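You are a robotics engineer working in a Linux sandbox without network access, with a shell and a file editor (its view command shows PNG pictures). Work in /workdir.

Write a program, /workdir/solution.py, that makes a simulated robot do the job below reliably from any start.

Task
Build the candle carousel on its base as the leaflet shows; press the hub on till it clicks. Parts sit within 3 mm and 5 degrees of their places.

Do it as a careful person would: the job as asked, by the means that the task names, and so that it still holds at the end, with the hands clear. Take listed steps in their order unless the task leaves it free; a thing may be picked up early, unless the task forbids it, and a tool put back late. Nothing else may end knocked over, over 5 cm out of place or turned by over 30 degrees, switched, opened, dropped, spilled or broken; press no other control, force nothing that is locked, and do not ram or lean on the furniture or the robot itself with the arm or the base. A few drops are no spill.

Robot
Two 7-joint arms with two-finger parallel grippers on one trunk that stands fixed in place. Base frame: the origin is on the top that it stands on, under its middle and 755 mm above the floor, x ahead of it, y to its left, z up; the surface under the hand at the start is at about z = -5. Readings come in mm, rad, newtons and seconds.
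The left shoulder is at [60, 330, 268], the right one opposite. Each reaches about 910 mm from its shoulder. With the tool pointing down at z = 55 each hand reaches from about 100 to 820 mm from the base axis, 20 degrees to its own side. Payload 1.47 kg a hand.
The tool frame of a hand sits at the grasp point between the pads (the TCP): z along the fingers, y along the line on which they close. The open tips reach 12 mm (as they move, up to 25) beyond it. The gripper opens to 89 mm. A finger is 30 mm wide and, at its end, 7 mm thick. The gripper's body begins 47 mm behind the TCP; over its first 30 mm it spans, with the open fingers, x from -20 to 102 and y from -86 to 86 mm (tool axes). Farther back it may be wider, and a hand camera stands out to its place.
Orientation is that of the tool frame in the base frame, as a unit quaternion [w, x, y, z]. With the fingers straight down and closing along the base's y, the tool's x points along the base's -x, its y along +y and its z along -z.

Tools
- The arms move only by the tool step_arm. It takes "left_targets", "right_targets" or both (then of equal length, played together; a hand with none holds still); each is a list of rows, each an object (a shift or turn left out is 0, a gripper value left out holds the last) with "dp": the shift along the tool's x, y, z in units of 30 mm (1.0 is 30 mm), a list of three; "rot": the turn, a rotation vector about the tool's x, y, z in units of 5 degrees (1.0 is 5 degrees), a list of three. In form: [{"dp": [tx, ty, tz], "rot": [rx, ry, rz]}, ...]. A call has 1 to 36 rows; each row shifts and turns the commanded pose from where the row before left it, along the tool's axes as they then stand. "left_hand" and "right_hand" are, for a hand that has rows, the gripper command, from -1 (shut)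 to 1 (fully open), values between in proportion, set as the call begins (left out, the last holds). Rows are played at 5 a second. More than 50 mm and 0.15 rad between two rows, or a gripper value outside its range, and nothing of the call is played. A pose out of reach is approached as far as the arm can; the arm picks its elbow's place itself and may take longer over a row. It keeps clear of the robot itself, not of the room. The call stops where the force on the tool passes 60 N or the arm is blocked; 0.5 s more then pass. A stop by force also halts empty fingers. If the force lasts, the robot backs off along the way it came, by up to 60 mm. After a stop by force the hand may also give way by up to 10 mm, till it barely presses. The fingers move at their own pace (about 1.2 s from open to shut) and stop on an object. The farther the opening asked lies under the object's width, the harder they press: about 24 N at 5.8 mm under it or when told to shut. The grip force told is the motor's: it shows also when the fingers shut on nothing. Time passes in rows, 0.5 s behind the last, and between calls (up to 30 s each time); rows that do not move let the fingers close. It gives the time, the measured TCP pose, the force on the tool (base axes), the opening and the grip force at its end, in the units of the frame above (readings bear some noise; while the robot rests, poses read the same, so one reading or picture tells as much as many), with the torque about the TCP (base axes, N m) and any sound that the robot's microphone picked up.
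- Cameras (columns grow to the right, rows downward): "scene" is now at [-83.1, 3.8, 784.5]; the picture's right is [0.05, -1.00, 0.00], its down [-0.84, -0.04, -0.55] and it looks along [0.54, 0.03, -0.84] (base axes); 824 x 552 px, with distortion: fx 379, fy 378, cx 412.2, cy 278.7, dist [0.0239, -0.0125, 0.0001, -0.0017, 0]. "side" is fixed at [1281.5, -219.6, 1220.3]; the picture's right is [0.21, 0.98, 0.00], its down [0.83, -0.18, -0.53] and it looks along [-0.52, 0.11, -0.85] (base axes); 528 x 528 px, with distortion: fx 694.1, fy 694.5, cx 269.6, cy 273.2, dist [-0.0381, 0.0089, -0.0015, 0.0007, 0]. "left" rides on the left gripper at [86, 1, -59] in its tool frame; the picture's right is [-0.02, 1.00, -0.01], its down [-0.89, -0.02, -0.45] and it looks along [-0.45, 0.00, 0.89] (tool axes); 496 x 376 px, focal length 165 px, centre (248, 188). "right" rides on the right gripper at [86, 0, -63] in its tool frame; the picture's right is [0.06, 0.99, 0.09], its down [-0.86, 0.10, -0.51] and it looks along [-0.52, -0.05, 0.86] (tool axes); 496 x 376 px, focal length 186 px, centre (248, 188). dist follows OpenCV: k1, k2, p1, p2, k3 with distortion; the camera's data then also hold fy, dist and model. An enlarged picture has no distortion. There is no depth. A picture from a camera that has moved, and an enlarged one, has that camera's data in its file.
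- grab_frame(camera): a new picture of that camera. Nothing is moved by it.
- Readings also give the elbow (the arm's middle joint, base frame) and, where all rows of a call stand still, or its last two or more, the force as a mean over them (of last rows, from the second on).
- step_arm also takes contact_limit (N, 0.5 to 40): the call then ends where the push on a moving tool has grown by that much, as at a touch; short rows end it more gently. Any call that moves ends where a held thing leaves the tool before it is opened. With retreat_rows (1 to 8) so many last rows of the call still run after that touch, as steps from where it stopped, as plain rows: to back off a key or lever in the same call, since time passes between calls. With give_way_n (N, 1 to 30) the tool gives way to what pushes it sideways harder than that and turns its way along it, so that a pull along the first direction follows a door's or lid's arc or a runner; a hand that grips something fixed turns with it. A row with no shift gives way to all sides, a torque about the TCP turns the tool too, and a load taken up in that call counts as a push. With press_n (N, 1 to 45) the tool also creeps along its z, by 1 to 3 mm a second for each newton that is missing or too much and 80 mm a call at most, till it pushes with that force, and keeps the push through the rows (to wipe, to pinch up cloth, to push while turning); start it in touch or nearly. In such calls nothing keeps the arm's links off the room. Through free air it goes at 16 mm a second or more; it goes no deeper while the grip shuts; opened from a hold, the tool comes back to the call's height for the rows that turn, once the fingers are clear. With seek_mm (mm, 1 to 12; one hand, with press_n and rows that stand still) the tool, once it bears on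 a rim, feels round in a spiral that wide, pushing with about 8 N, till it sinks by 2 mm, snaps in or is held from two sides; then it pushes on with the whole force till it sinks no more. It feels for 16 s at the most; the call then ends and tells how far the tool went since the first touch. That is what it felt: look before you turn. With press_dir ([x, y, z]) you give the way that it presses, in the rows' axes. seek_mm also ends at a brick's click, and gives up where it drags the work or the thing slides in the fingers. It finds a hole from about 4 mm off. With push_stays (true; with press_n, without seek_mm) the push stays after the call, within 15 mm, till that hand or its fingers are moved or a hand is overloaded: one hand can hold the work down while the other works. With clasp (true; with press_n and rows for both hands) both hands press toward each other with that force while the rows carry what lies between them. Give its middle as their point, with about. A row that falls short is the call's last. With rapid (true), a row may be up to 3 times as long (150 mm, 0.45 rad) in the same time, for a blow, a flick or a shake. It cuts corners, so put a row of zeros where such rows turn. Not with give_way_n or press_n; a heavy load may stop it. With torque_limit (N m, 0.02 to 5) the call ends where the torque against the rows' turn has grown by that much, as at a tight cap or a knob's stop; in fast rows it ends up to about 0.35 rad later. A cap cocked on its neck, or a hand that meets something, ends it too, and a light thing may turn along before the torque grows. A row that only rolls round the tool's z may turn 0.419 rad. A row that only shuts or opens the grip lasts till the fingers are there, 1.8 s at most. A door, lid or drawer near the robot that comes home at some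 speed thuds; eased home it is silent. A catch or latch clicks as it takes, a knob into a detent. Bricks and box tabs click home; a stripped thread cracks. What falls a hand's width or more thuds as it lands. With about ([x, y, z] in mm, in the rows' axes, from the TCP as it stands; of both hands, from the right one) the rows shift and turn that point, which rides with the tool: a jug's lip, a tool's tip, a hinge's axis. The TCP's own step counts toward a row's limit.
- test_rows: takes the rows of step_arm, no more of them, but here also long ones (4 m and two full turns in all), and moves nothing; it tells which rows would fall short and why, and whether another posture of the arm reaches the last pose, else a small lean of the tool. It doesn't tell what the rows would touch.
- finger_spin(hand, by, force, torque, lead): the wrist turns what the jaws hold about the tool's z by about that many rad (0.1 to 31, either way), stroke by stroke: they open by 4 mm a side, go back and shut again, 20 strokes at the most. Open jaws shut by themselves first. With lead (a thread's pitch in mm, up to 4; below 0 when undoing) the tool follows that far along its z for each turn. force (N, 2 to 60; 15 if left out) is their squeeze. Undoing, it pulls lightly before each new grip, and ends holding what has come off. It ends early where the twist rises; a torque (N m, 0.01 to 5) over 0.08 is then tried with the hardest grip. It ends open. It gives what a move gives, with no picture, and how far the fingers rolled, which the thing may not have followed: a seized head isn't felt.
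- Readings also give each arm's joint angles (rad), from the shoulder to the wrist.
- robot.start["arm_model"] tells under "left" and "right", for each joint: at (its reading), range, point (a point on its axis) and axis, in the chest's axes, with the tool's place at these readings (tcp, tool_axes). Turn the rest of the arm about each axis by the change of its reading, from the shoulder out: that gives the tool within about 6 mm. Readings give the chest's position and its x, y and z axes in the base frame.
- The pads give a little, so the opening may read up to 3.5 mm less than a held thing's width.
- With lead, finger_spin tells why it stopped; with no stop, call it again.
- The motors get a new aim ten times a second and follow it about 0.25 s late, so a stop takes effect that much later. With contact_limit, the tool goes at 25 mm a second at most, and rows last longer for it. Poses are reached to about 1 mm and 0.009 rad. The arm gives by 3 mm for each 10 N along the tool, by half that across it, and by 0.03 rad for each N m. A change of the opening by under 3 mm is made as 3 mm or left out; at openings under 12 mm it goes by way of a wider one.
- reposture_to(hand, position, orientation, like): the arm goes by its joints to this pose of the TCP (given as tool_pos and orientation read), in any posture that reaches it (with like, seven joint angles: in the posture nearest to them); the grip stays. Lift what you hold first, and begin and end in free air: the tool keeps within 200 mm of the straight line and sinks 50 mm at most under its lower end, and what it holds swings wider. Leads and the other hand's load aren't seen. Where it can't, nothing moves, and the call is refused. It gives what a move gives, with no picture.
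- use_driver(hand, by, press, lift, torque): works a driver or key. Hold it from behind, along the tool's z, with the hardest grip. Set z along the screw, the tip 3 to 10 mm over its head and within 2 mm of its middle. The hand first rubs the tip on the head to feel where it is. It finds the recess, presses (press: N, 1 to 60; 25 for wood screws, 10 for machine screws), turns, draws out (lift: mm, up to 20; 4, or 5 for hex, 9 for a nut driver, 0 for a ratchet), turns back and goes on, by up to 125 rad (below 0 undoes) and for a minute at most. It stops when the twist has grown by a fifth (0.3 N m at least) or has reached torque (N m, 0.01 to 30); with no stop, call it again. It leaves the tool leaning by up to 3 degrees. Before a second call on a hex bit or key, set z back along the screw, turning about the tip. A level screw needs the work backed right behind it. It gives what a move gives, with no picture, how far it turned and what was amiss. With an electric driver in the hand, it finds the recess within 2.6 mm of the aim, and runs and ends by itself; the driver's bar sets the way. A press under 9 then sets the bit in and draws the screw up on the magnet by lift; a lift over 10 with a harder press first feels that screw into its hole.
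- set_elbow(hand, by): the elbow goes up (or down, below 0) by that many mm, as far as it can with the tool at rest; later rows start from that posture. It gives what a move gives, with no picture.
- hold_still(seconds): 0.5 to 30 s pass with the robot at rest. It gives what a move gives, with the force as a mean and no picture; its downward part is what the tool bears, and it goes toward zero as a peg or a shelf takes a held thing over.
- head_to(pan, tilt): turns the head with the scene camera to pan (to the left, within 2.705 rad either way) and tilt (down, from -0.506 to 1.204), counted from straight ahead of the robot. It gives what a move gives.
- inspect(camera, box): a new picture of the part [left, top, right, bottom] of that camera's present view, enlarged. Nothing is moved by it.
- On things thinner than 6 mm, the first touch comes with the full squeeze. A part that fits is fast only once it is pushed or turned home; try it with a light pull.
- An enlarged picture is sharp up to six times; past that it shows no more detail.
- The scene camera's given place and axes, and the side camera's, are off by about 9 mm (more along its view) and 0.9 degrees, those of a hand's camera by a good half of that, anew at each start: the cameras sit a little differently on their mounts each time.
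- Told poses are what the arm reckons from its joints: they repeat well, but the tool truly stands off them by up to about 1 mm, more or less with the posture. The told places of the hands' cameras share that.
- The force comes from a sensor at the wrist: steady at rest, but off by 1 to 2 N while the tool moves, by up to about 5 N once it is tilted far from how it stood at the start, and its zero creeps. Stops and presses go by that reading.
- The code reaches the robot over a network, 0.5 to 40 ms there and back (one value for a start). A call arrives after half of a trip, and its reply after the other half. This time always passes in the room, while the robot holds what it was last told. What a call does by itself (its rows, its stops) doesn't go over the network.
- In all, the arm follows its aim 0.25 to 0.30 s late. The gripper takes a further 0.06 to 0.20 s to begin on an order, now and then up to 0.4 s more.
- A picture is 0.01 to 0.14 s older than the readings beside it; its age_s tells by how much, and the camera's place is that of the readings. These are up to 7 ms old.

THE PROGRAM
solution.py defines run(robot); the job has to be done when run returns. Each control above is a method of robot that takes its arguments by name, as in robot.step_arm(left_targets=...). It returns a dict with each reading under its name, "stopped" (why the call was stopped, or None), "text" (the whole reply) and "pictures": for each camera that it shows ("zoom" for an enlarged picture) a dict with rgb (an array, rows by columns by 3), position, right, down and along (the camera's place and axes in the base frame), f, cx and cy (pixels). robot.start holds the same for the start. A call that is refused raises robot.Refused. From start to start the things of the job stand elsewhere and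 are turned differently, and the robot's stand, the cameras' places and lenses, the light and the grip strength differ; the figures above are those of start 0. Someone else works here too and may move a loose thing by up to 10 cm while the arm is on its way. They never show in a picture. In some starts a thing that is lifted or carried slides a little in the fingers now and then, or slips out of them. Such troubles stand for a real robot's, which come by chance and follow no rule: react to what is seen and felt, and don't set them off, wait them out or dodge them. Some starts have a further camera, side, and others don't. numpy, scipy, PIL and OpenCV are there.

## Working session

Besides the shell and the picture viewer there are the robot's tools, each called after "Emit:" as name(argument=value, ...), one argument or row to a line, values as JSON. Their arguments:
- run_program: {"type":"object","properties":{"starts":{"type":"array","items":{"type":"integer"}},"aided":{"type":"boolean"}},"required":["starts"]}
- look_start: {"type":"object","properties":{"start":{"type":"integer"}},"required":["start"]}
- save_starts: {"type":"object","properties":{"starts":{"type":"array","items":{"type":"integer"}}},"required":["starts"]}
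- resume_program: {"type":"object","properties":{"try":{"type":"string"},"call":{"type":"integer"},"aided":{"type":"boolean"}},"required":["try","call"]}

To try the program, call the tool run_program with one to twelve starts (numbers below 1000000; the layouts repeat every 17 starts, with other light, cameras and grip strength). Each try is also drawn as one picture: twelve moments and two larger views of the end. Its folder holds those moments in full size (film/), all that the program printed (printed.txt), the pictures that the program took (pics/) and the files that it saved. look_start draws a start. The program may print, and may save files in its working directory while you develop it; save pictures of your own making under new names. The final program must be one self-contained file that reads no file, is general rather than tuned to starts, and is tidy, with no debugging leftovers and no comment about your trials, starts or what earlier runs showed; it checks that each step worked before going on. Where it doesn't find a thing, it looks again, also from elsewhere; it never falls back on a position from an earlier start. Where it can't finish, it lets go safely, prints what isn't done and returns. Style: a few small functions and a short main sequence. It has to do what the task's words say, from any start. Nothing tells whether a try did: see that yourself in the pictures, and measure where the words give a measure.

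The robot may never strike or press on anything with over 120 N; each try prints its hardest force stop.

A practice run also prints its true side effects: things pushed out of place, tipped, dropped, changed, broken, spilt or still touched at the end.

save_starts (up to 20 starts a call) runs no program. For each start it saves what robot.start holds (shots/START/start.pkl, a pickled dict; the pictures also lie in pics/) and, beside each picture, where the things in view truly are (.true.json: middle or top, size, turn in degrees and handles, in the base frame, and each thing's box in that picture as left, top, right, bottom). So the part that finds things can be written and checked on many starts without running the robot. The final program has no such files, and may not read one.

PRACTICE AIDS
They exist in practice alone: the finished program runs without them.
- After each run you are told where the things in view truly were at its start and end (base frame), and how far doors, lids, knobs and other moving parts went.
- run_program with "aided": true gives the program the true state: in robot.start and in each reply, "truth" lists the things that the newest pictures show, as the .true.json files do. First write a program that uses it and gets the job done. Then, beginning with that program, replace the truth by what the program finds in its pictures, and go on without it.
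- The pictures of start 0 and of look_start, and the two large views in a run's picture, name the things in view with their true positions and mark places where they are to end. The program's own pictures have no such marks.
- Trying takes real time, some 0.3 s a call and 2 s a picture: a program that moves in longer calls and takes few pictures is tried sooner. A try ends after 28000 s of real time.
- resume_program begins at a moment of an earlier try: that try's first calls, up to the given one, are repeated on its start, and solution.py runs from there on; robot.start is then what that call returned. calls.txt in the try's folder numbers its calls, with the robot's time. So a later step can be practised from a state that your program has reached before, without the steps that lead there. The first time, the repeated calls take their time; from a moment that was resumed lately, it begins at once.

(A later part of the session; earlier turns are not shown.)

```bash
cd /workdir/dev && cat src/a_geometry.py src/b_parts.py src/c_vision.py
```

```text
"""Builds the candle carousel on its base, in the order of the leaflet.

Each part is a set of convex pieces. The same pieces are matched to the edges in the pictures and
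serve to keep the hands clear. Lengths are in mm and poses are 4 x 4 matrices in the base frame.
"""
import collections
import functools
import itertools

import cv2
import numpy as np
from numpy.linalg import inv, norm
from scipy.spatial import ConvexHull
from scipy.spatial.transform import Rotation


class Setback(Exception):
    """A step did not work; it may be tried again."""


class Astray(Setback):
    """The carousel has been moved."""


class Fallen(Setback):
    """A part has left the fingers."""


class Hopeless(Exception):
    """A step cannot be done."""


# ---------------------------------------------------------------- poses

STILL = np.eye(4)


def pose_of(position, rotation=STILL[:3, :3]):
    pose = np.eye(4)
    pose[:3, :3], pose[:3, 3] = rotation, position
    return pose


def shift(x=0.0, y=0.0, z=0.0):
    return pose_of((x, y, z))


def turn(axis, degrees):
    i, j = {'x': (1, 2), 'y': (2, 0), 'z': (0, 1)}[axis]
    pose, angle = np.eye(4), np.radians(degrees)
    pose[i, i] = pose[j, j] = np.cos(angle)
    pose[j, i], pose[i, j] = np.sin(angle), -np.sin(angle)
    return pose


def twist(step):
    """The pose for a shift and a rotation vector."""
    return pose_of(step[:3], Rotation.from_rotvec(step[3:]).as_matrix())


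def rotation_vector(pose):
    return Rotation.from_matrix(pose[..., :3, :3]).as_rotvec()


def place_points(pose, points):
    """Points given in a pose, or in each of several, as seen from outside."""
    origin = pose[:3, 3] if pose.ndim == 2 else pose[..., None, :3, 3]
    return np.asarray(points) @ pose[..., :3, :3].swapaxes(-1, -2) + origin


def unit(vectors):
    return vectors / (norm(vectors, axis=-1, keepdims=True) + 1e-12)


def degrees_between(a, b):
    return np.degrees(np.arccos(np.clip(unit(a) @ unit(b), -1, 1)))


def heading(vector):
    return np.degrees(np.arctan2(vector[1], vector[0]))


def wrap(angle, period=360):
    return (angle + period / 2) % period - period / 2


def distance(a, b):
    return norm(a[:3, 3] - b[:3, 3])


def tilt_of(pose):
    return degrees_between(pose[:3, 2], STILL[:3, 2])


# ---------------------------------------------------------------- shapes

def box(x0, x1, y0, y1, z0, z1):
    return np.array(list(itertools.product((x0, x1), (y0, y1), (z0, z1))), float)


def lathe(*profile, x=0.0, y=0.0):
    """Corners of a solid of revolution through the given (radius, height) pairs."""
    count = 4 * int(3 + 1.6 * np.sqrt(max(radius for radius, _ in profile)))
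    angles = np.arange(count) * 2 * np.pi / count
    return np.vstack([np.c_[x + radius * np.cos(angles), y + radius * np.sin(angles), np.full(count, z)]
                      for radius, z in profile])


def spot(radius, z, x=0.0, y=0.0):
    """A round mark on a level face, such as the mouth of a hole."""
    return lathe((radius, z - 0.02), (radius, z + 0.02), x=x, y=y)


BEVELS = unit(np.array([way for way in itertools.product((-1, 0, 1), repeat=3) if any(way)]))


def hull_of(corners):
    """Bounding planes and true edges (two ends, two faces) of the convex hull."""
    hull = ConvexHull(corners)
    planes, face = np.unique(hull.equations.round(6) + 0.0, axis=0, return_inverse=True)
    edges = [(*np.delete(triangle, k), face[i], face[j]) for i, triangle in enumerate(hull.simplices)
             for k, j in enumerate(hull.neighbors[i]) if face[i] < face[j]]
    edges = np.array(edges)
    bevels = np.c_[BEVELS, -(corners @ BEVELS.T).max(0)]
    return np.vstack([planes, bevels]), corners[edges[:, :2]], edges[:, 2:]


def along_edges(ends, step):
    """Evenly spread points on the edges, with the edge of each."""
    lengths = norm(ends[:, 1] - ends[:, 0], axis=1)
    passed = np.cumsum(lengths)
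    marks = np.arange(step / 2, passed[-1], step)
    edge = np.searchsorted(passed, marks)
    share = ((passed[edge] - marks) / lengths[edge])[:, None]
    return ends[edge, 0] * share + ends[edge, 1] * (1 - share), edge


class Shape:
    """Convex pieces, each given as (colour, corners)."""

    def __init__(self, *pieces):
        planes, ends, faces = zip(*(hull_of(corners) for _, corners in pieces))
        self.first = np.cumsum([0] + [len(p) for p in planes[:-1]])
        self.planes, self.ends = np.vstack(planes), np.vstack(ends)
        self.faces = np.vstack([f + first for f, first in zip(faces, self.first)])
        self.piece = np.repeat(np.arange(len(pieces)), [len(e) for e in ends])
        self.pieces, self.colours = pieces, np.array([colour for colour, _ in pieces])
        self.corners = np.vstack([corners for _, corners in pieces])
        self.middle = (self.corners.min(0) + self.corners.max(0)) / 2
        self.radius = norm(self.corners - self.middle, axis=1).max()

    def skin(self):
        points = np.vstack([self.corners, along_edges(self.ends, 2.0)[0]])
        return points[np.unique((points * 6 / self.radius).round(), axis=0, return_index=True)[1]]

    def holes(self):
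        return Shape(*(piece for piece in self.pieces if piece[0] == 'hole'))

    def heights(self, points):
        return points @ self.planes[:, :3].T + self.planes[:, 3]

    def gaps(self, points):
        """How far each point is at least from the shape; below zero inside it."""
        return np.maximum.reduceat(self.heights(points), self.first, axis=1).min(1)

    def crossed(self, eye, points, beyond=1.0):
        """For each point and piece: does the line of sight pass through the piece?"""
        at_eye = self.heights(eye) + 0.3
        slope = self.heights(points) + 0.3 - at_eye + 1e-9
        meet = -at_eye / slope
        enter = np.maximum.reduceat(np.where(slope < 0, meet, 0), self.first, axis=1)
        leave = np.minimum.reduceat(np.where(slope > 0, meet, beyond), self.first, axis=1)
        return enter < np.minimum(leave, beyond)

    def outline(self, eye, step):
        """Points of the visible outline, with their outward directions and colours."""
        facing = self.heights(eye) > 0
        rim = np.flatnonzero(facing[self.faces[:, 0]] != facing[self.faces[:, 1]])
        points, edge = along_edges(self.ends[rim], step)
        edge = rim[edge]
        outward = unit(np.cross(self.ends[edge, 1] - self.ends[edge, 0], points - eye))
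        bisector = self.planes[self.faces[edge], :3].sum(1)
        outward *= np.sign((outward * bisector).sum(1))[:, None]
        colours = self.colours[self.piece[edge]]
        blends = self.crossed(eye, points + outward, 9.0) & (colours[:, None] == self.colours)
        seen = ~self.crossed(eye, points).any(1) & ~blends.any(1)
        return points[seen], outward[seen], colours[seen]


class Balls:
    """A part of the robot, as a cluster of balls."""

    def __init__(self, centres, radii):
        self.centres, self.radii = centres, radii

    def hides(self, eye, points):
        apart = norm(self.centres - eye, axis=1) > self.radii + 10
        centres, radii = self.centres[apart] - eye, self.radii[apart]
        ahead = unit(points - eye) @ centres.T
        nearest = np.clip(ahead, 0, norm(points - eye, axis=1)[:, None])
        return ((centres ** 2).sum(1) - 2 * nearest * ahead + nearest ** 2 < radii ** 2).any(1)


def string_of_balls(start, end, radius, pitch=0.8):
    """Rows of centre and radius."""
    count = 1 + int(np.ceil(norm(np.subtract(end, start)) / radius / pitch))
    return np.c_[np.linspace(start, end, count), np.full(count, radius)]


def stem_roll(degrees):
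    """A turn of a vane about its stem."""
    return shift(z=6) @ turn('x', degrees) @ shift(z=-6)


def vane_blade():
    half = [(38, 8), (92, 26), (100, 18)]
    flat = [(x, side * y, z) for x, y in half for side in (-1, 1) for z in (4.75, 7.25)]
    return place_points(stem_roll(30), flat)


def easel_rib(y):
    return np.array([(x, y + side, z) for x, z in ((88, 3), (-69, 3), (-17, 190)) for side in (-1.5, 1.5)])


MAT_THICKNESS, VANE_SAG = 12, 2.5
SHAPES = {
    'base': Shape(('brown', lathe((98, 8), (100, 10), (100, 28), (98, 30))),
                  ('brass', lathe((16, 30), (16, 32.5))),
                  ('brass', lathe((4, 32.5), (4, 47), (3, 48))),
                  *[('hole', spot(4.8, 30, x=x)) for x in (-70, 70)],
                  *[('hole', spot(19.8, 30, y=y)) for y in (-74.2, 74.2)]),
    'turntable': Shape(('white', lathe((49.3, 0), (50, 0.7), (50, 11.3), (49.3, 12))),
                       ('wood', lathe((9, 12), (9, 89))),
                       ('brass', lathe((4, 89), (4, 135), (3, 136))),
                       ('hole', spot(4.8, 12, x=34))),
    'snowman': Shape(('wood', lathe((3.8, 0), (4.5, 0.7), (4.5, 11))),
                     ('white', lathe((8, 11), (11.7, 14.5), (13.5, 20), (13.5, 23), (12, 28), (8.3, 32))),
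                     ('white', lathe((8, 32), (10, 38), (10.4, 42), (9.5, 46), (7.5, 49))),
                     ('black', lathe((10.3, 49), (10.3, 51.5))),
                     ('black', lathe((7, 51.5), (7, 63)))),
    'fir': Shape(('wood', lathe((3.8, 0), (4.5, 0.7), (4.5, 11))),
                 ('brown', lathe((10.5, 11), (10.5, 23))),
                 ('green', lathe((14, 23), (7, 39))),
                 ('green', lathe((12, 39), (5.7, 54))),
                 ('green', lathe((9, 54), (0.4, 73)))),
    'tealight': Shape(('metal', lathe((18.3, 0), (19, 0.7), (19, 21.5))), ('white', spot(18.7, 21.5))),
    'post': Shape(('wood', lathe((3.8, 0), (4.5, 0.7), (4.5, 12))),
                  ('red', lathe((7.3, 12), (8, 12.7), (8, 111.3), (7.3, 112))),
                  ('wood', lathe((4.5, 112), (4.5, 123.3), (3.8, 124)))),
    'beam': Shape(('brown', box(-85, 85, -12, 12, 0, 12)),
                  *[('hole', spot(5.15 if x else 4.5, z, x=x)) for x in (-70, 0, 70) for z in (0, 12)]),
    'hub': Shape(('red', lathe((36.3, 0), (37, 0.7), (37, 15.3), (36.3, 16))),
                 ('brass', lathe((8.5, 16), (8.5, 36), (0.6, 50))),
                 *[('hole', place_points(turn('z', angle), box(19.3, 30.7, -3.7, 3.7, z - 0.02, z + 0.02)))
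                   for angle in range(0, 360, 60) for z in (0, 16)]),
    'vane': Shape(('wood', box(-7, 40, -5.9, 5.9, 0, 11.8)), ('wood', vane_blade()),
                  ('wood', box(-5.4, 5.4, -3.4, 3.4, -14, 0))),
    'holder': Shape(('grey', box(-14, 14, -14, 14, 0, 16)), ('hole', spot(5, 16))),
    'bump': Shape(('grey', lathe((20, 0), (20, 16)))),
    'trestles': Shape(('grey', box(-55, 55, -25, 25, -8, 0))),
    'mat': Shape(('mat', box(-450, 450, -140, 140, -MAT_THICKNESS, 0))),
    'easel': Shape(('card', place_points(shift(96) @ turn('y', -30), box(-4, 0, -213, 213, 2, 299))),
                   ('card', box(-98, 96, -210, 210, 0, 3)), *[('card', easel_rib(y)) for y in (-138, 138)]),
    'trunk': Shape(('dark', lathe((65, -10), (65, 330), x=-15)), ('dark', lathe((60, 330), (60, 900), x=-55)),
                   *[('dark', lathe((60, -10), (60, 170), x=60, y=y)) for y in (-330, 330)]),
}

SHAPES['pegless vane'] = Shape(*SHAPES['vane'].pieces[:2])

# The ways each kind lies on a level top and propped on something, as (pitch, roll).
RESTS = {'turntable': [(0, 0), (110, 0)], 'snowman': [(0, 0), (96, 0)], 'fir': [(0, 0), (97, 0)],
         'tealight': [(0, 0), (90, 0), (180, 0)], 'post': [(0, 0), (90, 0)], 'beam': [(0, 0), (0, 90)],
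         'hub': [(0, 0), (137, 0)], 'easel': [(0, 0), (-100, 0)],
         'vane': [(11, -30), (0, -58), (-8, -79), (-8, 98), (0, 134), (0, 163)]}
PROPPED = {'tealight': [(35, 0)], 'hub': [(90, 0)], 'vane': [(3, 0), (0, -20)]}
# The turn about its axis after which a kind looks the same; 0 for the round ones.
PERIODS = {'base': 180, 'mat': 180, 'beam': 180, 'hub': 60, 'holder': 90, 'snowman': 0, 'fir': 0,
           'tealight': 0, 'post': 0}

# The steps of the leaflet: the kind of part, what takes it, and its seats there.
LEAFLET = [('turntable', 'base', [shift(z=32.5)]),
           ('snowman', 'turntable', [shift(34, 0, 1)]),
           ('fir', 'turntable', [shift(-34, 0, 1)]),
           ('tealight', 'base', [shift(0, y, 18) for y in (-74.2, 74.2)]),
           ('post', 'base', [shift(x, 0, 18) for x in (-70, 70)]),
           ('beam', 'base', [shift(z=130)]),
           ('hub', 'turntable', [shift(z=120.5)]),
           ('vane', 'hub', [turn('z', angle) @ shift(25, 0, 16) for angle in range(0, 360, 60)])]
PARTS = {kind: len(seats) for kind, _, seats in LEAFLET}
ROTOR = 'turntable', 'snowman', 'fir', 'hub', 'vane'
# How far above its seat each kind begins to enter.
ENTRIES = {'turntable': 16, 'snowman': 11, 'fir': 11, 'tealight': 12, 'post': 12, 'beam': 39, 'hub': 16, 'vane': 14}


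# ---------------------------------------------------------------- pictures

class Thing:
    """Something in the room, as far as it is known."""

    def __init__(self, kind, pose, shape=None):
        self.kind, self.pose, self.shape = kind, pose, shape or SHAPES[kind]
        self.score, self.failures, self.parent, self.seat = 0.0, 0, None, None

    def copy(self, pose=None):
        return Thing(self.kind, self.pose if pose is None else pose, self.shape)

    def holes(self):
        return Thing(self.kind, self.pose, self.shape.holes)

    @property
    def middle(self):
        return place_points(self.pose, self.shape.middle)

    def local(self, points):
        return (points - self.pose[:3, 3]) @ self.pose[:3, :3]

    def hides(self, eye, points):
        rays = points - eye
        share = np.clip((rays @ (self.middle - eye)) / (rays ** 2).sum(1), 0, 1)
        hidden = norm(eye + share[:, None] * rays - self.middle, axis=1) < self.shape.radius
        if hidden.any():
            hidden[hidden] = self.shape.crossed(self.local(eye), self.local(points[hidden])).any(1)
        return hidden


ANY, WARM_WHITE = (-999, 999), (1.04, 1.0, 0.96)
COLOURS = {  # ranges of hue (degrees), saturation and brightness
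    'brown': ((12, 44), (0.38, 1), (0.12, 0.78)), 'brass': ((-5, 50), (0.6, 1), (0.2, 1)),
    'wood': ((22, 52), (0.27, 0.82), (0.3, 1)), 'red': ((-20, 21), (0.5, 1), (0.22, 1)),
    'green': ((100, 145), (0.52, 1), (0.14, 0.65)), 'mat': ((95, 170), (0.19, 0.8), (0.1, 0.6)),
    'white': (ANY, (0, 0.28), (0.3, 1)), 'grey': (ANY, (0, 0.34), (0.12, 0.85)),
    'black': (ANY, (0, 0.5), (0, 0.3)), 'card': (ANY, (0, 0.36), (0.25, 1)),
}


def colour_gains(rgb):
    """What undoes the cast of a camera, so that the many white and grey things come out a warm white."""
    pixels = rgb[::3, ::3].reshape(-1, 3).astype(float)
    pixels = np.vstack([pixels[(pixels.min(1) > 70) & (pixels.max(1) < 240)], WARM_WHITE])
    tints, cast = pixels / pixels.mean(1, keepdims=True), np.ones(3)
    for spread in 0.12, 0.08, 0.06, 0.06:
        cast = np.average(tints, 0, np.exp(-((tints - cast) ** 2).sum(1) / spread ** 2) + 1e-9)
    return np.clip(WARM_WHITE / cast, 0.9, 1.1)


def likeness(rgb, colour):
    """How well each pixel suits the colour, from 0 to 1."""
    hue, saturation, brightness = cv2.split(cv2.cvtColor(rgb / np.float32(255), cv2.COLOR_RGB2HSV))
    result = 1.0
    for value, (low, high), fade in zip((wrap(hue - 120) + 120, saturation, brightness), COLOURS[colour],
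                                        (12, 0.1, 0.1)):
        result = result * np.clip(1 + np.minimum(value - low, high - value) / fade, 0, 1)
    return result


def edge_value(step, inner=None, outer=None):
    """What an edge counts for, given how well its two sides suit the colour expected inside."""
    value = step ** 2 / (step ** 2 + 14 ** 2)
    return value if inner is None else value * (0.12 + 0.88 * inner) * (1 - 0.35 * outer)


def sample(image, pixels):
    return cv2.remap(image, pixels.astype(np.float32), None, cv2.INTER_LINEAR, borderMode=cv2.BORDER_REPLICATE)


class View:
    """A picture with its camera, and the parts of the robot that stand before it."""

    def __init__(self, rgb, pose, focal, centre, blockers=()):
        self.rgb, self.pose, self.focal, self.centre = rgb, pose, focal, np.array(centre)
        self.blockers = list(blockers)
        self.size = np.array(rgb.shape[1::-1])
        self.levels = {}

    @property
    def eye(self):
        return self.pose[:3, 3]

    def project(self, points):
        seen = (points - self.eye) @ self.pose[:3, :3]
        return self.centre + self.focal * seen[..., :2] / np.maximum(seen[..., 2:], 1)

    def shows(self, points, border=3):
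        pixels = self.project(points)
        return ((pixels > border) & (pixels < self.size - 1 - border)).all(-1)

    def level(self, blur):
        """The blurred picture and its edge tensor, scaled to read the height of a step."""
        if blur not in self.levels:
            smooth = cv2.GaussianBlur(self.rgb.astype(np.float32), (0, 0), blur)
            gain = np.hypot(blur, 1.0) * 0.31
            dx, dy = cv2.Sobel(smooth, -1, 1, 0, scale=gain), cv2.Sobel(smooth, -1, 0, 1, scale=gain)
            self.levels[blur] = smooth, np.dstack([(dx * dx - dy * dy).sum(2), 2 * (dx * dy).sum(2)])
        return self.levels[blur]


def view_of(picture, blockers=()):
    axes = Rotation.from_matrix(np.c_[picture['right'], picture['down'], picture['along']]).as_matrix()
    centre = picture['cx'] - 0.5, picture['cy'] - 0.5
    return View(picture['rgb'], pose_of(picture['position'], axes), picture['f'], centre, blockers)


def floor_grid(floor, low, high, pixel):
    x, y = np.meshgrid(np.arange(low[0], high[0], pixel), np.arange(high[1], low[1], -pixel))
    return np.dstack([x, y, np.full(x.shape, floor)])


def from_above(views, floor, low, high, pixel):
    """Pictures from one camera place, redrawn as one that looks straight down on the floor."""
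    eye, ground = views[0].eye, floor_grid(floor, low, high, pixel)
    rgb, best = np.zeros(ground.shape, np.uint8), np.full(ground.shape[:2], -np.inf)
    for view in views:
        pixels = view.project(ground)
        inside = np.minimum(np.minimum(pixels, view.size - pixels).min(2), 3) + view.focal * 1e-4
        blur = 0.4 * pixel * view.focal / norm(np.r_[(low + high) / 2, floor] - eye)
        better = inside > best
        rgb[better], best[better] = sample(cv2.GaussianBlur(view.rgb, (0, 0), blur), pixels)[better], inside[better]
    centre = (eye[0] - low[0]) / pixel, (high[1] - eye[1]) / pixel
    return View(rgb, pose_of(eye) @ turn('x', 180), (eye[2] - floor) / pixel, centre, views[0].blockers)


# ---------------------------------------------------------------- matching shapes to edges

BLURS = 0.8, 1.5, 3.0


class Match:
    """The edges of a view that lie across the outline of a thing, up to reach (mm) from it."""

    def __init__(self, thing, view, reach, others):
        step = max(thing.shape.radius / 40, 1.0, 2 * norm(thing.middle - view.eye) / view.focal)
        points, outward, colours = thing.shape.outline(thing.local(view.eye), step)
        points, outward = place_points(thing.pose, points), outward @ thing.pose[:3, :3].T
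        seen = view.shows(points)
        for other in [*others, *view.blockers]:
            if other is not thing:
                seen[seen] = ~other.hides(view.eye, points[seen])
        self.share = seen.mean() if len(seen) else 0.0
        self.view, self.points, self.colours = view, points[seen], colours[seen]
        self.normals = unit(outward[seen] @ view.pose[:3, :2])
        depth = np.median((self.points - view.eye) @ view.pose[:3, 2]) if seen.any() else np.inf
        self.spread = max(0.8, reach * view.focal / depth / 2)
        self.offsets = np.linspace(-3, 3, 33) * self.spread
        self.strength = self.edges() if seen.any() else np.zeros((0, len(self.offsets)))

    def edges(self):
        blur = min(BLURS, key=lambda value: abs(value - self.spread / 4))
        smooth, tensor = self.view.level(blur)
        normals = self.normals[:, None]
        pixels = self.view.project(self.points)[:, None] + self.offsets[:, None] * normals
        doubled = np.dstack([normals[..., 0] ** 2 - normals[..., 1] ** 2, 2 * normals[..., 0] * normals[..., 1]])
        step = np.sqrt(np.maximum((sample(tensor, pixels) * doubled).sum(2), 0))
        peak = np.zeros(step.shape, bool)
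        peak[:, 1:-1] = (step[:, 1:-1] > step[:, :-2]) & (step[:, 1:-1] >= step[:, 2:])
        inner, outer = (sample(smooth, pixels + side * (1 + 1.5 * blur) * normals) for side in (-1, 1))
        for colour in set(self.colours):
            rows = self.colours == colour
            sides = [likeness(side[rows], colour) for side in (inner, outer) if colour in COLOURS]
            step[rows] = edge_value(step[rows], *sides)
        return step * peak

    def pull(self, moved):
        """For outline points moved by so many pixels: how far to their edges, and how surely."""
        weights = self.strength * np.exp(-0.5 * ((self.offsets - moved[:, None]) / self.spread) ** 2)
        sure = weights.max(1, initial=0)
        weights = weights ** 2
        return (weights @ self.offsets) / (weights.sum(1) + 1e-12) - moved, sure

    def sure(self):
        return self.pull(np.zeros(len(self.points)))[1]

    def slopes(self, frame):
        """How the outline moves in the picture with a small twist in the given frame."""
        view = self.view
        seen = (self.points - view.eye) @ view.pose[:3, :3]
        lean = (self.normals * seen[:, :2]).sum(1) / seen[:, 2]
        across = (np.c_[self.normals, -lean] * view.focal / seen[:, 2:]) @ view.pose[:3, :3].T
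        return np.c_[across @ frame[:3, :3], np.cross(self.points - frame[:3, 3], across) @ frame[:3, :3]]


def leeway(mm, degrees):
    """Expected errors of a pose, for three shifts and three turns."""
    return np.maximum(np.r_[np.broadcast_to(mm, 3), np.radians(np.broadcast_to(degrees, 3))], 1e-5)


def fit(things, views, errors, reach, others=(), frame=None, mount_errors=leeway(0, 0)):
    """Moves the things as one body till their outlines lie on the edges of the views.

    With mount_errors the cameras are corrected too, all alike; that correction is returned.
    """
    frame = pose_of(things[0].middle) if frame is None else frame
    scale, total = np.r_[errors, mount_errors], np.zeros(12)
    poses, cameras = [thing.pose for thing in things], [view.pose for view in views]
    for factor in 0.6 ** np.arange(max(3, 1 + int(np.log(reach / 0.3) / 0.51))):
        matches = [Match(thing, view, reach * factor, [*things, *others]) for view in views for thing in things]
        slopes = [np.c_[match.slopes(frame), -match.slopes(match.view.pose)] * scale for match in matches]
        step = np.zeros(12)
        for _ in range(4):
            normal, right = np.eye(12), -(total + step)
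            for match, slope in zip(matches, slopes):
                way, sure = match.pull(slope @ step)
                weighted = slope.T * sure / (2 * match.spread) ** 2
                normal, right = normal + weighted @ slope, right + weighted @ way
            step += np.linalg.solve(normal, right)
        total += step
        motion, mount = frame @ twist((total * scale)[:6]) @ inv(frame), twist((total * scale)[6:])
        for thing, pose in zip(things, poses):
            thing.pose = motion @ pose
        for view, pose in zip(views, cameras):
            view.pose = pose @ mount
    return mount


def support(things, views, others, reach):
    """How much of the outlines lies on edges, less what wrong outlines would find by chance."""
    return sum((Match(thing, view, reach, others).sure() - 0.3).sum() for thing in things for view in views)


def agreement(thing, views, others=(), reach=0.8):
    """How well the views bear out the thing, from 0 to 1. Faint edges all round outweigh a few strong ones."""
    matches = [Match(thing, view, reach, others) for view in views]
    sure = np.concatenate([match.sure() for match in matches])
    share = max(match.share for match in matches)
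    return np.mean([sure, np.minimum(sure / 0.3, 1)]) * min(1.0, share / 0.4) if len(sure) else 0.0
```

```bash
cd /workdir/dev && cat src/d_search.py src/e_arm.py src/f_shop.py
```

```text
# ---------------------------------------------------------------- searching a picture

DIRECTIONS = 16


class Chart:
    """A view from above, with maps of where it shows edges that the known things do not account for."""

    def __init__(self, views, floor, low, high, known=(), slack=3.0):
        self.floor, self.low, self.high, self.slack = floor, np.array(low, float), np.array(high, float), slack
        self.view = view = from_above(views, floor, self.low, self.high, slack / 2)
        ground = floor_grid(floor, self.low, self.high, 2 * slack)
        points = ground.reshape(-1, 3)
        shown = np.any([source.shows(points) for source in views], 0)
        screens = [thing for thing in known if thing.kind == 'easel']
        for screen in view.blockers + screens:
            shown[shown] = ~screen.hides(view.eye, points[shown])
        self.open = cv2.resize(shown.reshape(ground.shape[:2]).astype(np.uint8), view.size)
        for thing in known:
            if thing not in screens:
                blot_out(self.open, view.project(Match(thing, view, 1, known).points), 2)
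        self.maps = {}

    def edge_maps(self, colour):
        if colour not in self.maps:
            smooth, tensor = self.view.level(BLURS[0])
            suits = likeness(smooth, colour) if colour in COLOURS else None
            layers = []
            for angle in np.arange(DIRECTIONS) * 2 * np.pi / DIRECTIONS:
                step = np.sqrt(np.maximum(tensor @ np.float32([np.cos(2 * angle), np.sin(2 * angle)]), 0))
                sides = [cv2.warpAffine(suits, np.c_[np.eye(2), [way * np.cos(angle), way * np.sin(angle)]],
                                        self.view.size) for way in (1.6, -1.6) if suits is not None]
                near = cv2.dilate(edge_value(step, *sides) * self.open, np.ones((3, 3), np.uint8))
                layers.append(np.pad(cv2.blur(near, (3, 3))[1:-1, 1:-1] * 255, 1).astype(np.uint8))
            self.maps[colour] = np.array(layers)
        return self.maps[colour]

    def scores(self, kind, rest, xs, ys):
        """How well the outline of the kind, lying so, meets the edges at each grid point."""
        view, rest = self.view, shift(z=self.floor) @ rest
        eye = place_points(inv(shift(xs.mean(), ys.mean()) @ rest), view.eye)
        points, outward, colours = rough_outline(kind, *np.round(6 * unit(eye - SHAPES[kind].middle)))
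        points, outward = place_points(rest, points), outward @ rest[:3, :3].T
        scale = view.focal / np.maximum(view.eye[2] - points[:, 2:], 20)
        columns = view.centre[0] + scale * (points[:, :1] + xs - view.eye[0])
        rows = view.centre[1] - scale * (points[:, 1:2] + ys - view.eye[1])
        columns, rows = (np.clip(a + 0.5, 0, n - 1).astype(np.int32) for a, n in zip((columns, rows), view.size))
        layer = np.round(np.arctan2(-outward[:, 1], outward[:, 0]) * DIRECTIONS / 2 / np.pi).astype(np.int32)
        rows = (layer[:, None] % DIRECTIONS * view.size[1] + rows) * view.size[0]
        total = sum(self.edge_maps(colour).take(rows[colours == colour, None, :] + columns[colours == colour, :, None])
                    .sum(0, np.uint16) for colour in set(colours))
        return total / (255 * len(points))

    def search(self, kind, count, centre, reach, anyhow=False):
        """The likeliest poses of the kind within reach of the centre; no more than four at any one place."""
        step, found, chosen = self.slack, [], []
        side = min(50 * step, (self.view.eye[2] - self.floor) / 3)
        for x, y in itertools.product(*(np.arange(a, b, side) for a, b in zip(self.low, self.high))):
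            if norm(centre[:2] - (x + side / 2, y + side / 2)) > reach + 0.7 * side:
                continue
            xs, ys = x + np.arange(0, side, step), y + np.arange(0, side, step)
            for ways in rest_poses(kind, self.slack, anyhow):
                scores = np.array([self.scores(kind, way, xs, ys) for way in ways])
                best = scores.max(0)
                for i, j in zip(*np.nonzero((best == cv2.dilate(best, np.ones((9, 9)))) & (best > 0.2))):
                    found.append((best[i, j], shift(xs[i], ys[j], self.floor) @ ways[scores[:, i, j].argmax()]))
        for _, pose in sorted(found, key=lambda item: -item[0])[:10 * count]:
            thing = Thing(kind, pose)
            if len(chosen) < count and sum(norm(thing.middle - other.middle) < 6 * step for other in chosen) < 4:
                chosen.append(thing)
        return chosen


def blot_out(mask, pixels, radius):
    for pixel in pixels.round().astype(int):
        cv2.circle(mask, pixel.tolist(), radius, 0, -1)


@functools.cache
def rough_outline(kind, *direction):
    shape = SHAPES[kind]
    eye = shape.middle + unit(np.array(direction) + 0.01) * (500 + shape.radius)
    outline = shape.outline(eye, shape.radius / 40)
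    chosen = np.linspace(0, len(outline[0]) - 1, 48).astype(int)
    return [values[chosen] for values in outline]


def resting(kind, pitch, roll):
    """The pose of the kind lying so on the level z = 0, with its middle over the origin."""
    shape, rest = SHAPES[kind], turn('y', pitch) @ turn('x', roll)
    x, y, _ = place_points(rest, shape.middle)
    return shift(-x, -y, -place_points(rest, shape.corners)[:, 2].min()) @ rest


@functools.cache
def rest_poses(kind, slack, anyhow):
    """For each way the kind lies as a rule, or can lean anyhow, its poses all round."""
    ways = RESTS.get(kind, [(0, 0)]) + PROPPED.get(kind, [])
    if anyhow:
        ways = itertools.product(*((range(-60, 61, 20), range(-60, 91, 30)) if kind in ('vane', 'beam')
                                   else (range(0, 181, 18), [0])))
    step = min(30, np.degrees(3 * slack / SHAPES[kind].radius))
    return [[turn('z', yaw) @ resting(kind, pitch, roll)
             for yaw in np.arange(0, (360 if pitch % 180 or roll else PERIODS.get(kind, 360)) + 0.1, step)]
            for pitch, roll in ways]


def settle(thing, views, others, reach=5):
    """Fits a thing that rests on something. Only a vane leans freely; the rest mostly stand or lie."""
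    lean = 12 if thing.kind == 'vane' else 9 if tilt_of(thing.pose) > 4 else 1 if thing.kind in PARTS else 0
    fit([thing], views, leeway((reach, reach, 0.8 * reach), (lean, lean, 15)), reach, others)
    if PERIODS.get(thing.kind) == 0:
        axis = thing.pose[:3, 2]
        thing.pose = pose_of(thing.pose[:3, 3]) @ turn('z', heading(axis)) @ turn('y', tilt_of(thing.pose))
    thing.score = agreement(thing, views, others)
    return thing.score


def pick_out(candidates, view, others, least):
    """The candidates that the view bears out; no edge counts for two things."""
    def pixels_of(thing):
        return view.project(Match(thing, view, 1, others).points)

    unclaimed, chosen = np.ones(view.rgb.shape[:2], np.uint8), []
    for thing in others:
        if thing.kind in PARTS:
            blot_out(unclaimed, pixels_of(thing), 2)
    for thing in sorted(candidates, key=lambda candidate: -settle(candidate, [view], others)):
        if thing.score > least:
            pixels = pixels_of(thing)
            thing.score *= unclaimed[tuple(pixels.round().astype(int).T[::-1])].mean()
        if thing.score > least:
            chosen.append(thing)
            blot_out(unclaimed, pixels, 2)
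    return chosen


# ---------------------------------------------------------------- the robot

OPEN = 89
PARKED = np.array([0.7, -0.3, -0.5, 0.9, 0.0, 1.2, 0.0])
LONGEST_LEG = np.array([0.9, 0.9, 1.2, 1.0, 1.6, 1.6, 3.0])
# The links as (link, from, to, radius), measured from the shoulder with all joints at zero.
LINKS = [(0, (0, 0, 0), (0, -28, 0), 48), (1, (0, 0, 0), (0, 78, 0), 48), (1, (0, 78, 0), (0, 65, 115), 54),
         (1, (0, 65, 115), (0, 0, 150), 49), (2, (0, 0, 150), (0, 0, 215), 46), (2, (0, 0, 215), (52, 0, 293), 48),
         (3, (52, -65, 293), (52, 65, 293), 48), (3, (15, 0, 340), (-25, 0, 430), 75),
         (4, (-25, 0, 430), (-25, 0, 520), 46), (4, (-25, 0, 520), (-25, -55, 590), 42),
         (5, (-25, -55, 635), (-25, 30, 635), 46), (5, (-25, 0, 635), (-101, 0, 625), 46),
         (5, (-101, 0, 625), (-101, 0, 690), 44)]
# The gripper's body and camera as (from, to, radius) in the tool frame.
BODY = [((-7, -40, -60), (-7, 40, -60), 15), ((16, -40, -60), (16, 40, -60), 15), ((3, -27, -82), (3, 27, -82), 30),
        ((2, -18, -112), (2, 18, -112), 35), ((0, -10, -148), (0, 10, -148), 41),
        ((-45, -6, -95), (-45, 6, -95), 18), ((-45, -6, -112), (-45, 6, -112), 18),
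        ((-40, 0, -168), (-42, 0, -168), 17), ((93, 0, -80), (93, 0, -84), 23), ((40, 0, -125), (90, 0, -100), 15)]


def finger_tip(gap):
    """How far the finger tips reach beyond the TCP."""
    return np.sqrt(55 ** 2 - (gap / 2 - 8.2) ** 2) - 29.4


@functools.cache
def gripper_balls(gap):
    tip, inner = finger_tip(gap), gap / 2
    joint, knuckle = (0, inner + 12, tip - 46), (0, 53 + 0.36 * gap, -38 - 0.3 * gap)
    finger = [((-12, inner + 3.5, tip - back), (12, inner + 3.5, tip - back), 3.5) for back in (3.5, 9, 17, 26, 36)]
    finger += [((0, inner + 6, tip - 15), joint, 8), (joint, knuckle, 10), (knuckle, (0, 40, -80), 11)]
    balls = np.vstack([string_of_balls(*row, 1.2) for row in finger])
    return np.vstack([balls, balls * (1, -1, 1, 1), *(string_of_balls(*row) for row in BODY)])


class Camera:
    """Where a camera sits on what carries it; how that differs from what is told, and how far the carrier is off."""

    def __init__(self, name, picture, carrier=STILL):
        self.name, self.whole, self.mount, self.bias = name, view_of(picture), STILL, np.zeros(3)
        self.offset, self.gains = inv(carrier) @ self.whole.pose, colour_gains(picture['rgb'])
        self.whole.rgb = self.balanced(self.whole.rgb)

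    def balanced(self, rgb):
        return np.minimum(rgb * self.gains + 0.5, 255).astype(np.uint8)

    def box_round(self, carrier, point, radius):
        """The part of the picture that shows so much round the point."""
        view = self.whole
        view.pose = carrier @ self.offset @ self.mount
        depth = max((point - view.eye) @ view.pose[:3, 2], 1)
        half = view.size * np.clip(radius * view.focal / depth / view.size[1], 1 / 12, 1 / 2)
        centre = np.clip(view.project(point), half, view.size - half)
        return np.r_[centre - half, centre + half].round().astype(int).tolist()


class Arm:
    """One arm: its geometry, its latest readings and what it holds."""

    def __init__(self, robot, side):
        start, model = robot.start, robot.start['arm_model'][side]
        chest = pose_of(start['chest position'], np.transpose(start['chest axes']))
        self.robot, self.side = robot, side
        self.load, self.grip, self.hold, self.clicked, self.bumps = None, None, None, False, 0
        self.pivots, self.axes = place_points(chest, model['point']), unit(model['axis'] @ chest[:3, :3].T)
        self.at, self.limits = np.array(model['at']), np.transpose(model['range'])
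        self.tool = chest @ pose_of(model['tcp'], np.transpose(model['tool_axes']))
        self.screws = np.zeros((7, 4, 4))
        self.screws[:, :3, :3] = np.cross(np.eye(3), self.axes[:, None])
        self.screws[:, :3, 3] = np.cross(self.pivots, self.axes)
        straight = inv(self.frames(np.zeros(7))) @ pose_of(self.shoulder)
        strings = [(link, string_of_balls(*place_points(straight[link], [a, b]), r)) for link, a, b, r in LINKS]
        self.link_of = np.concatenate([[link] * len(balls) for link, balls in strings])
        self.link_balls = np.vstack([balls for _, balls in strings])
        self.camera = Camera(side, start['pictures'][side], self.told_pose(start))
        self.note(start)

    @property
    def shoulder(self):
        return self.pivots[0]

    @property
    def parked(self):
        return abs(self.joints - PARKED)[:4].max() < 0.25

    def frames(self, joints):
        """How each link has moved from where the model has it."""
        angles = (joints - self.at)[..., None, None]
        steps = STILL + np.sin(angles) * self.screws + (1 - np.cos(angles)) * (self.screws @ self.screws)
        return np.stack(list(itertools.accumulate(np.moveaxis(steps, -3, 0), np.matmul)), -3)

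    def tool_at(self, joints):
        return self.frames(joints)[..., 6, :, :] @ self.tool

    def links_at(self, joints):
        frames = self.frames(joints)[..., self.link_of, :, :]
        return place_points(frames, self.link_balls[:, None, :3])[..., 0, :], self.link_balls[:, 3]

    def hand_at(self, poses, gap=None):
        balls = gripper_balls(round(self.gap if gap is None else gap))
        return place_points(poses, balls[:, :3]), balls[:, 3]

    def balls(self):
        return Balls(*map(np.concatenate, zip(self.links_at(self.joints), self.hand_at(self.pose))))

    def first_guess(self, poses, swing):
        """Rough joint angles for tool poses, with the elbow swung out by so much."""
        wrists = place_points(poses, [(0, 0, -200)])[:, 0] - self.shoulder
        joints = np.tile([0, 0.3, swing, 1.6, 0, 1.3, 0], (len(poses), 1))
        joints[:, 0] = np.arctan2(wrists[:, 1], wrists[:, 0]) * self.axes[0, 2] - 0.7 * swing
        relative = inv(self.tool_at(joints)) @ poses
        roll = np.arctan2(relative[:, 1, 0] - relative[:, 0, 1], relative[:, 0, 0] + relative[:, 1, 1])
        joints[:, 6] = roll * (self.axes[6] @ self.tool[:3, 2])
        return joints

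    def solve(self, poses, joints):
        """Joint angles for tool poses, found from the given ones, and which of them reach."""
        joints, busy = joints.copy(), np.ones(len(poses), bool)
        for _ in range(16):
            if not busy.any():
                break
            frames = self.frames(joints[busy])
            tools = frames[:, 6] @ self.tool
            axes = (frames[..., :3, :3] @ self.axes[..., None])[..., 0]
            levers = tools[:, None, :3, 3] - place_points(frames, self.pivots[:, None])[..., 0, :]
            slopes = np.dstack([np.cross(axes, levers) / 300, axes])
            slopes[:, 2] = 0
            error = np.c_[(poses[busy] - tools)[:, :3, 3] / 300, rotation_vector(poses[busy] @ inv(tools))]
            step = (slopes @ np.linalg.solve(slopes.swapaxes(1, 2) @ slopes + 1e-3 * np.eye(6), error[..., None]))
            joints[busy] += (step / np.maximum(1, 1.5 * abs(step).max(1, keepdims=True)))[..., 0]
            busy[busy] = abs(error).max(1) > 0.005
        within = ((joints > self.limits[0] + 0.08) & (joints < self.limits[1] - 0.08)).all(1)
        return joints, ~busy & within & (joints[:, 3] > 0.6) & (abs(joints[:, 4]) < 2.2)

    def told_pose(self, reply):
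        w, x, y, z = reply[f'{self.side}_orientation']
        return pose_of(reply[f'{self.side}_tool_pos'], Rotation.from_quat([x, y, z, w]).as_matrix())

    def note(self, reply):
        """Takes in the readings of a reply; returns why the call was stopped, if it was."""
        self.pose = pose_of(self.camera.bias) @ self.told_pose(reply)
        self.joints = np.array(reply[f'{self.side}_joint angles'])
        self.gap, self.squeeze = reply[f'{self.side}_finger_gap'], reply[f'{self.side}_grasp_force']
        self.clicked |= any(sound in reply.get('text', '').partition('heard')[2] for sound in ('snap', 'click'))
        self.bumps += 'blocked' in (reply.get('stopped') or '')
        if self.load:
            self.load.pose = self.pose @ inv(self.hold)
        return reply.get('stopped')

    def step(self, rows, **options):
        return self.note(self.robot.step_arm(**{f'{self.side}_targets': rows}, **options))

    def rest(self):
        self.note(self.robot.hold_still(seconds=0.5))

    def set_gap(self, gap):
        self.step([{}], **{f'{self.side}_hand': float(np.clip(2 * gap / OPEN - 1, -1, 1))})

    def glide(self, target, pace=20.0, **options):
        """Moves the tool straight to the target, pace mm a row; returns why it stopped short, if it did."""
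        way, swing = (target - self.pose)[:3, 3], rotation_vector(inv(self.pose) @ target)
        count = int(np.ceil(max(norm(way) / pace, norm(swing) / 0.08, 1)))
        axes = self.pose[:3, :3] @ Rotation.from_rotvec(np.outer(np.arange(count) / count, swing)).as_matrix()
        rows = [{'dp': dp.tolist(), 'rot': (np.degrees(swing) / count / 5).tolist()} for dp in way @ axes / count / 30]
        stops = (self.step(rows[first:first + 36], **options) for first in range(0, count, 36))
        return next(filter(None, stops), None)

    def reposture(self, pose, joints):
        x, y, z, w = Rotation.from_matrix(pose[:3, :3]).as_quat().tolist()
        return self.note(self.robot.reposture_to(hand=self.side, position=(pose[:3, 3] - self.camera.bias).tolist(),
                                                 orientation=[w, x, y, z], like=joints.tolist()))

    def swing(self, joints, target=None):
        """Turns the joints evenly to these angles, leg by leg, and ends exactly at the target."""
        legs = int(np.ceil(max(1, *abs(joints - self.joints) / LONGEST_LEG)))
        path = np.linspace(self.joints, joints, 5 * legs + 1)[1:]
        poses = self.tool_at(path)
        if target is not None:
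            poses[-1] = target
        for angles, leg in zip(path[4::5], np.split(poses, legs)):
            try:
                stopped = self.reposture(leg[-1], angles)
            except self.robot.Refused:
                stopped = next(filter(None, map(self.glide, leg)), None)
            if stopped or distance(self.pose, leg[-1]) > 15:
                raise Setback(stopped or f'the {self.side} arm has not got where it should')


# ---------------------------------------------------------------- moving clear of things

FAR = 40.0
# How much more room is left while the cameras are not yet set right.
WARY = 20.0
SWINGS = 0.0, -0.6, 0.6, -1.1


class Shop:
    """The robot and what it knows of its surroundings."""

    def __init__(self, robot):
        self.robot, self.arms = robot, [Arm(robot, side) for side in ('right', 'left')]
        self.things, self.built, self.uneven, self.head = [], [], [], None
        self.floor, self.wary, self.dice = 7.0, WARY, np.random.default_rng(0)

    def whim(self, part):
        """A cost by chance, so that what has failed with a part is not tried in just the same way again."""
        return self.dice.uniform(0, 1.5 * np.clip(part.failures - 1, 0, 3))

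    def the(self, kind):
        return next(thing for thing in self.things if thing.kind == kind and (kind not in PARTS or thing in self.built))

    def loose(self, kind):
        return [thing for thing in self.things if thing.kind == kind and thing not in self.built]

    def besides(self, *things):
        return [thing for thing in self.things if thing not in things]

    def arms_by_distance(self, thing):
        return sorted(self.arms, key=lambda arm: norm(arm.shoulder - thing.middle))

    def off_mat(self, point):
        """How far beside the mat the point is."""
        mat = self.the('mat')
        return norm(np.maximum(abs(mat.local(point)) - mat.shape.corners.max(0), 0)[:2])

    def floor_at(self, point):
        return self.floor - MAT_THICKNESS * (self.off_mat(point) > 0)

    def gaps(self, centres, radii, things):
        """For each cluster of balls, how far it stays from the table, from the trunk and from each thing."""
        lows = centres[..., 2] - radii
        columns = [lows.min(1) - (self.floor - MAT_THICKNESS)]
        for thing in [Thing('trunk', STILL), *things]:
            top = place_points(thing.pose, thing.shape.corners)[:, 2].max()
            rows, balls = np.nonzero(lows < top + FAR)
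            close = norm(centres[rows, balls] - thing.middle, axis=1) - radii[balls] < thing.shape.radius + FAR / 2
            rows, balls, column = rows[close], balls[close], np.full(len(centres), FAR)
            for part in np.array_split(np.arange(len(rows)), 1 + len(rows) // 8000):
                gaps = thing.shape.gaps(thing.local(centres[rows[part], balls[part]])) - radii[balls[part]]
                np.minimum.at(column, rows[part], gaps)
            columns.append(column)
        return np.array(columns).T


def crowding(gaps, least, fade):
    """What it costs to come so near to things; endless where a gap is under the least."""
    return np.where(gaps.min(1) < least, np.inf, 3 * np.exp(-gaps / fade).sum(1))


def strain(shop, arm, joints, reached):
    """What each posture costs for being near a limit, stretched out or close to something."""
    cost, ok = np.full(len(joints), np.inf), joints[reached]
    tall = [thing for thing in shop.things if thing is not arm.load and thing.kind not in ('mat', 'holder')]
    limits = np.c_[0.6 - ok[:, 3], ok[:, 3] - 3, -abs(ok[:, 5]), 1.5 * (abs(ok[:, 6]) - 3)]
    margin = shop.wary / 2 + 5 * min(arm.bumps, 3)
    cost[reached] = (2.5 * crowding(shop.gaps(*arm.links_at(ok), tall) - margin, -margin, 8)
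                     + 3 * np.exp(limits / 0.15).sum(1) + 0.5 * abs(ok[:, 2]))
    return cost


def postures(shop, arm, poses):
    """The easiest joint angles for each tool pose, and their cost."""
    joints, cost = np.zeros((len(poses), 7)), np.full(len(poses), np.inf)
    for swing in SWINGS:
        rows = np.flatnonzero(cost > 0.5 * abs(swing) + 0.2)
        if len(rows):
            found, reached = arm.solve(poses[rows], arm.first_guess(poses[rows], swing))
            costs = strain(shop, arm, found, reached)
            better = costs < cost[rows]
            joints[rows[better]], cost[rows[better]] = found[better], costs[better]
    return joints, cost


def gaps_along(shop, arm, path, swell=0.0):
    """For each posture, how far the arm stays from the table and from each thing, with hand and load so much bigger."""
    tools = arm.tool_at(path)
    clusters = [arm.links_at(path), arm.hand_at(tools)]
    if arm.load:
        skin = arm.load.shape.skin
        clusters.append((place_points(tools @ inv(arm.hold), skin), np.full(len(skin), 1.0)))
    centres, radii = zip(*clusters)
    return shop.gaps(np.hstack(centres), np.r_[radii[0], np.concatenate(radii[1:]) + swell], shop.besides(arm.load))


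def leg_cost(shop, arm, start, end, usual):
    """The cost of turning the joints evenly, and how much nearer than usual that comes to a thing."""
    path = np.linspace(start, end, 5 + int(norm((end - start) * (55, 55, 30, 40, 12, 20, 8))))
    gaps = gaps_along(shop, arm, path)[1:]
    steps = norm(np.diff(arm.tool_at(path)[:, :3, 3], axis=0), axis=1) + 1
    squeeze = (np.minimum(usual, FAR / 2) - gaps).max()
    return steps @ np.exp(-np.maximum(gaps, 0) / 9).sum(1) / 4 + steps.sum() / 150 + max(0, squeeze), squeeze, gaps.min(0)


def postures_near(arm, joints):
    """Postures to go by: with the hand straight up, tipped back at the shoulder, and swung to either side."""
    tools = np.array([shift(z=rise) for rise in (50, 110, 180)]) @ arm.tool_at(joints)
    raised, reached = arm.solve(tools, np.tile(joints, (len(tools), 1)))
    return [*raised[reached], *(joints + np.pad([(0, -0.2), (0, -0.55), (0.25, -0.2), (-0.25, -0.2)], ((0, 0), (0, 5))))]


def leg_ends(shop, arm, start, end):
    """Postures that divide a way into legs. The hand strays on a long leg, so near things they are short."""
    length, middle = (abs(end - start) / LONGEST_LEG).max(), (start + end) / 2
    if length < 0.2 or length < 1 and gaps_along(shop, arm, np.linspace(start, end, 13), 100 * length).min() > 0:
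        return [end]
    return leg_ends(shop, arm, start, middle) + leg_ends(shop, arm, middle, end)


def travel(shop, arm, joints, target=None):
    """Takes the arm to a posture, by way of higher ones where things are near."""
    if joints is not PARKED:
        park(shop, *(other for other in shop.arms if other is not arm))
    usual = gaps_along(shop, arm, np.array([arm.joints, joints])).min(0)
    stops = [arm.joints, joints]
    leg = functools.cache(lambda a, b: leg_cost(shop, arm, stops[a], stops[b], usual))
    routes = [(0, 1)]
    if leg(0, 1)[1] > 1:
        firsts, lasts = (postures_near(arm, stop) for stop in stops)
        stops += firsts + lasts
        ways = [()] + [(index,) for index in range(2, len(stops))]
        routes = [(0, *a, *b, 1) for a in ways[:1 + len(firsts)] for b in [(), *ways[1 + len(firsts):]]]
    route = min(routes, key=lambda one: sum(1 + leg(*pair)[0] for pair in itertools.pairwise(one)))
    if any((leg(*pair)[2] < np.minimum(usual - 3, 2)).any() for pair in itertools.pairwise(route)):
        raise Setback(f'there is no clear way for the {arm.side} arm')
    for a, b in itertools.pairwise(route):
        for end in leg_ends(shop, arm, stops[a], stops[b]):
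            arm.swing(end, target if end is joints else None)


def park(shop, *arms):
    for arm in arms:
        if not arm.parked:
            travel(shop, arm, PARKED)
```

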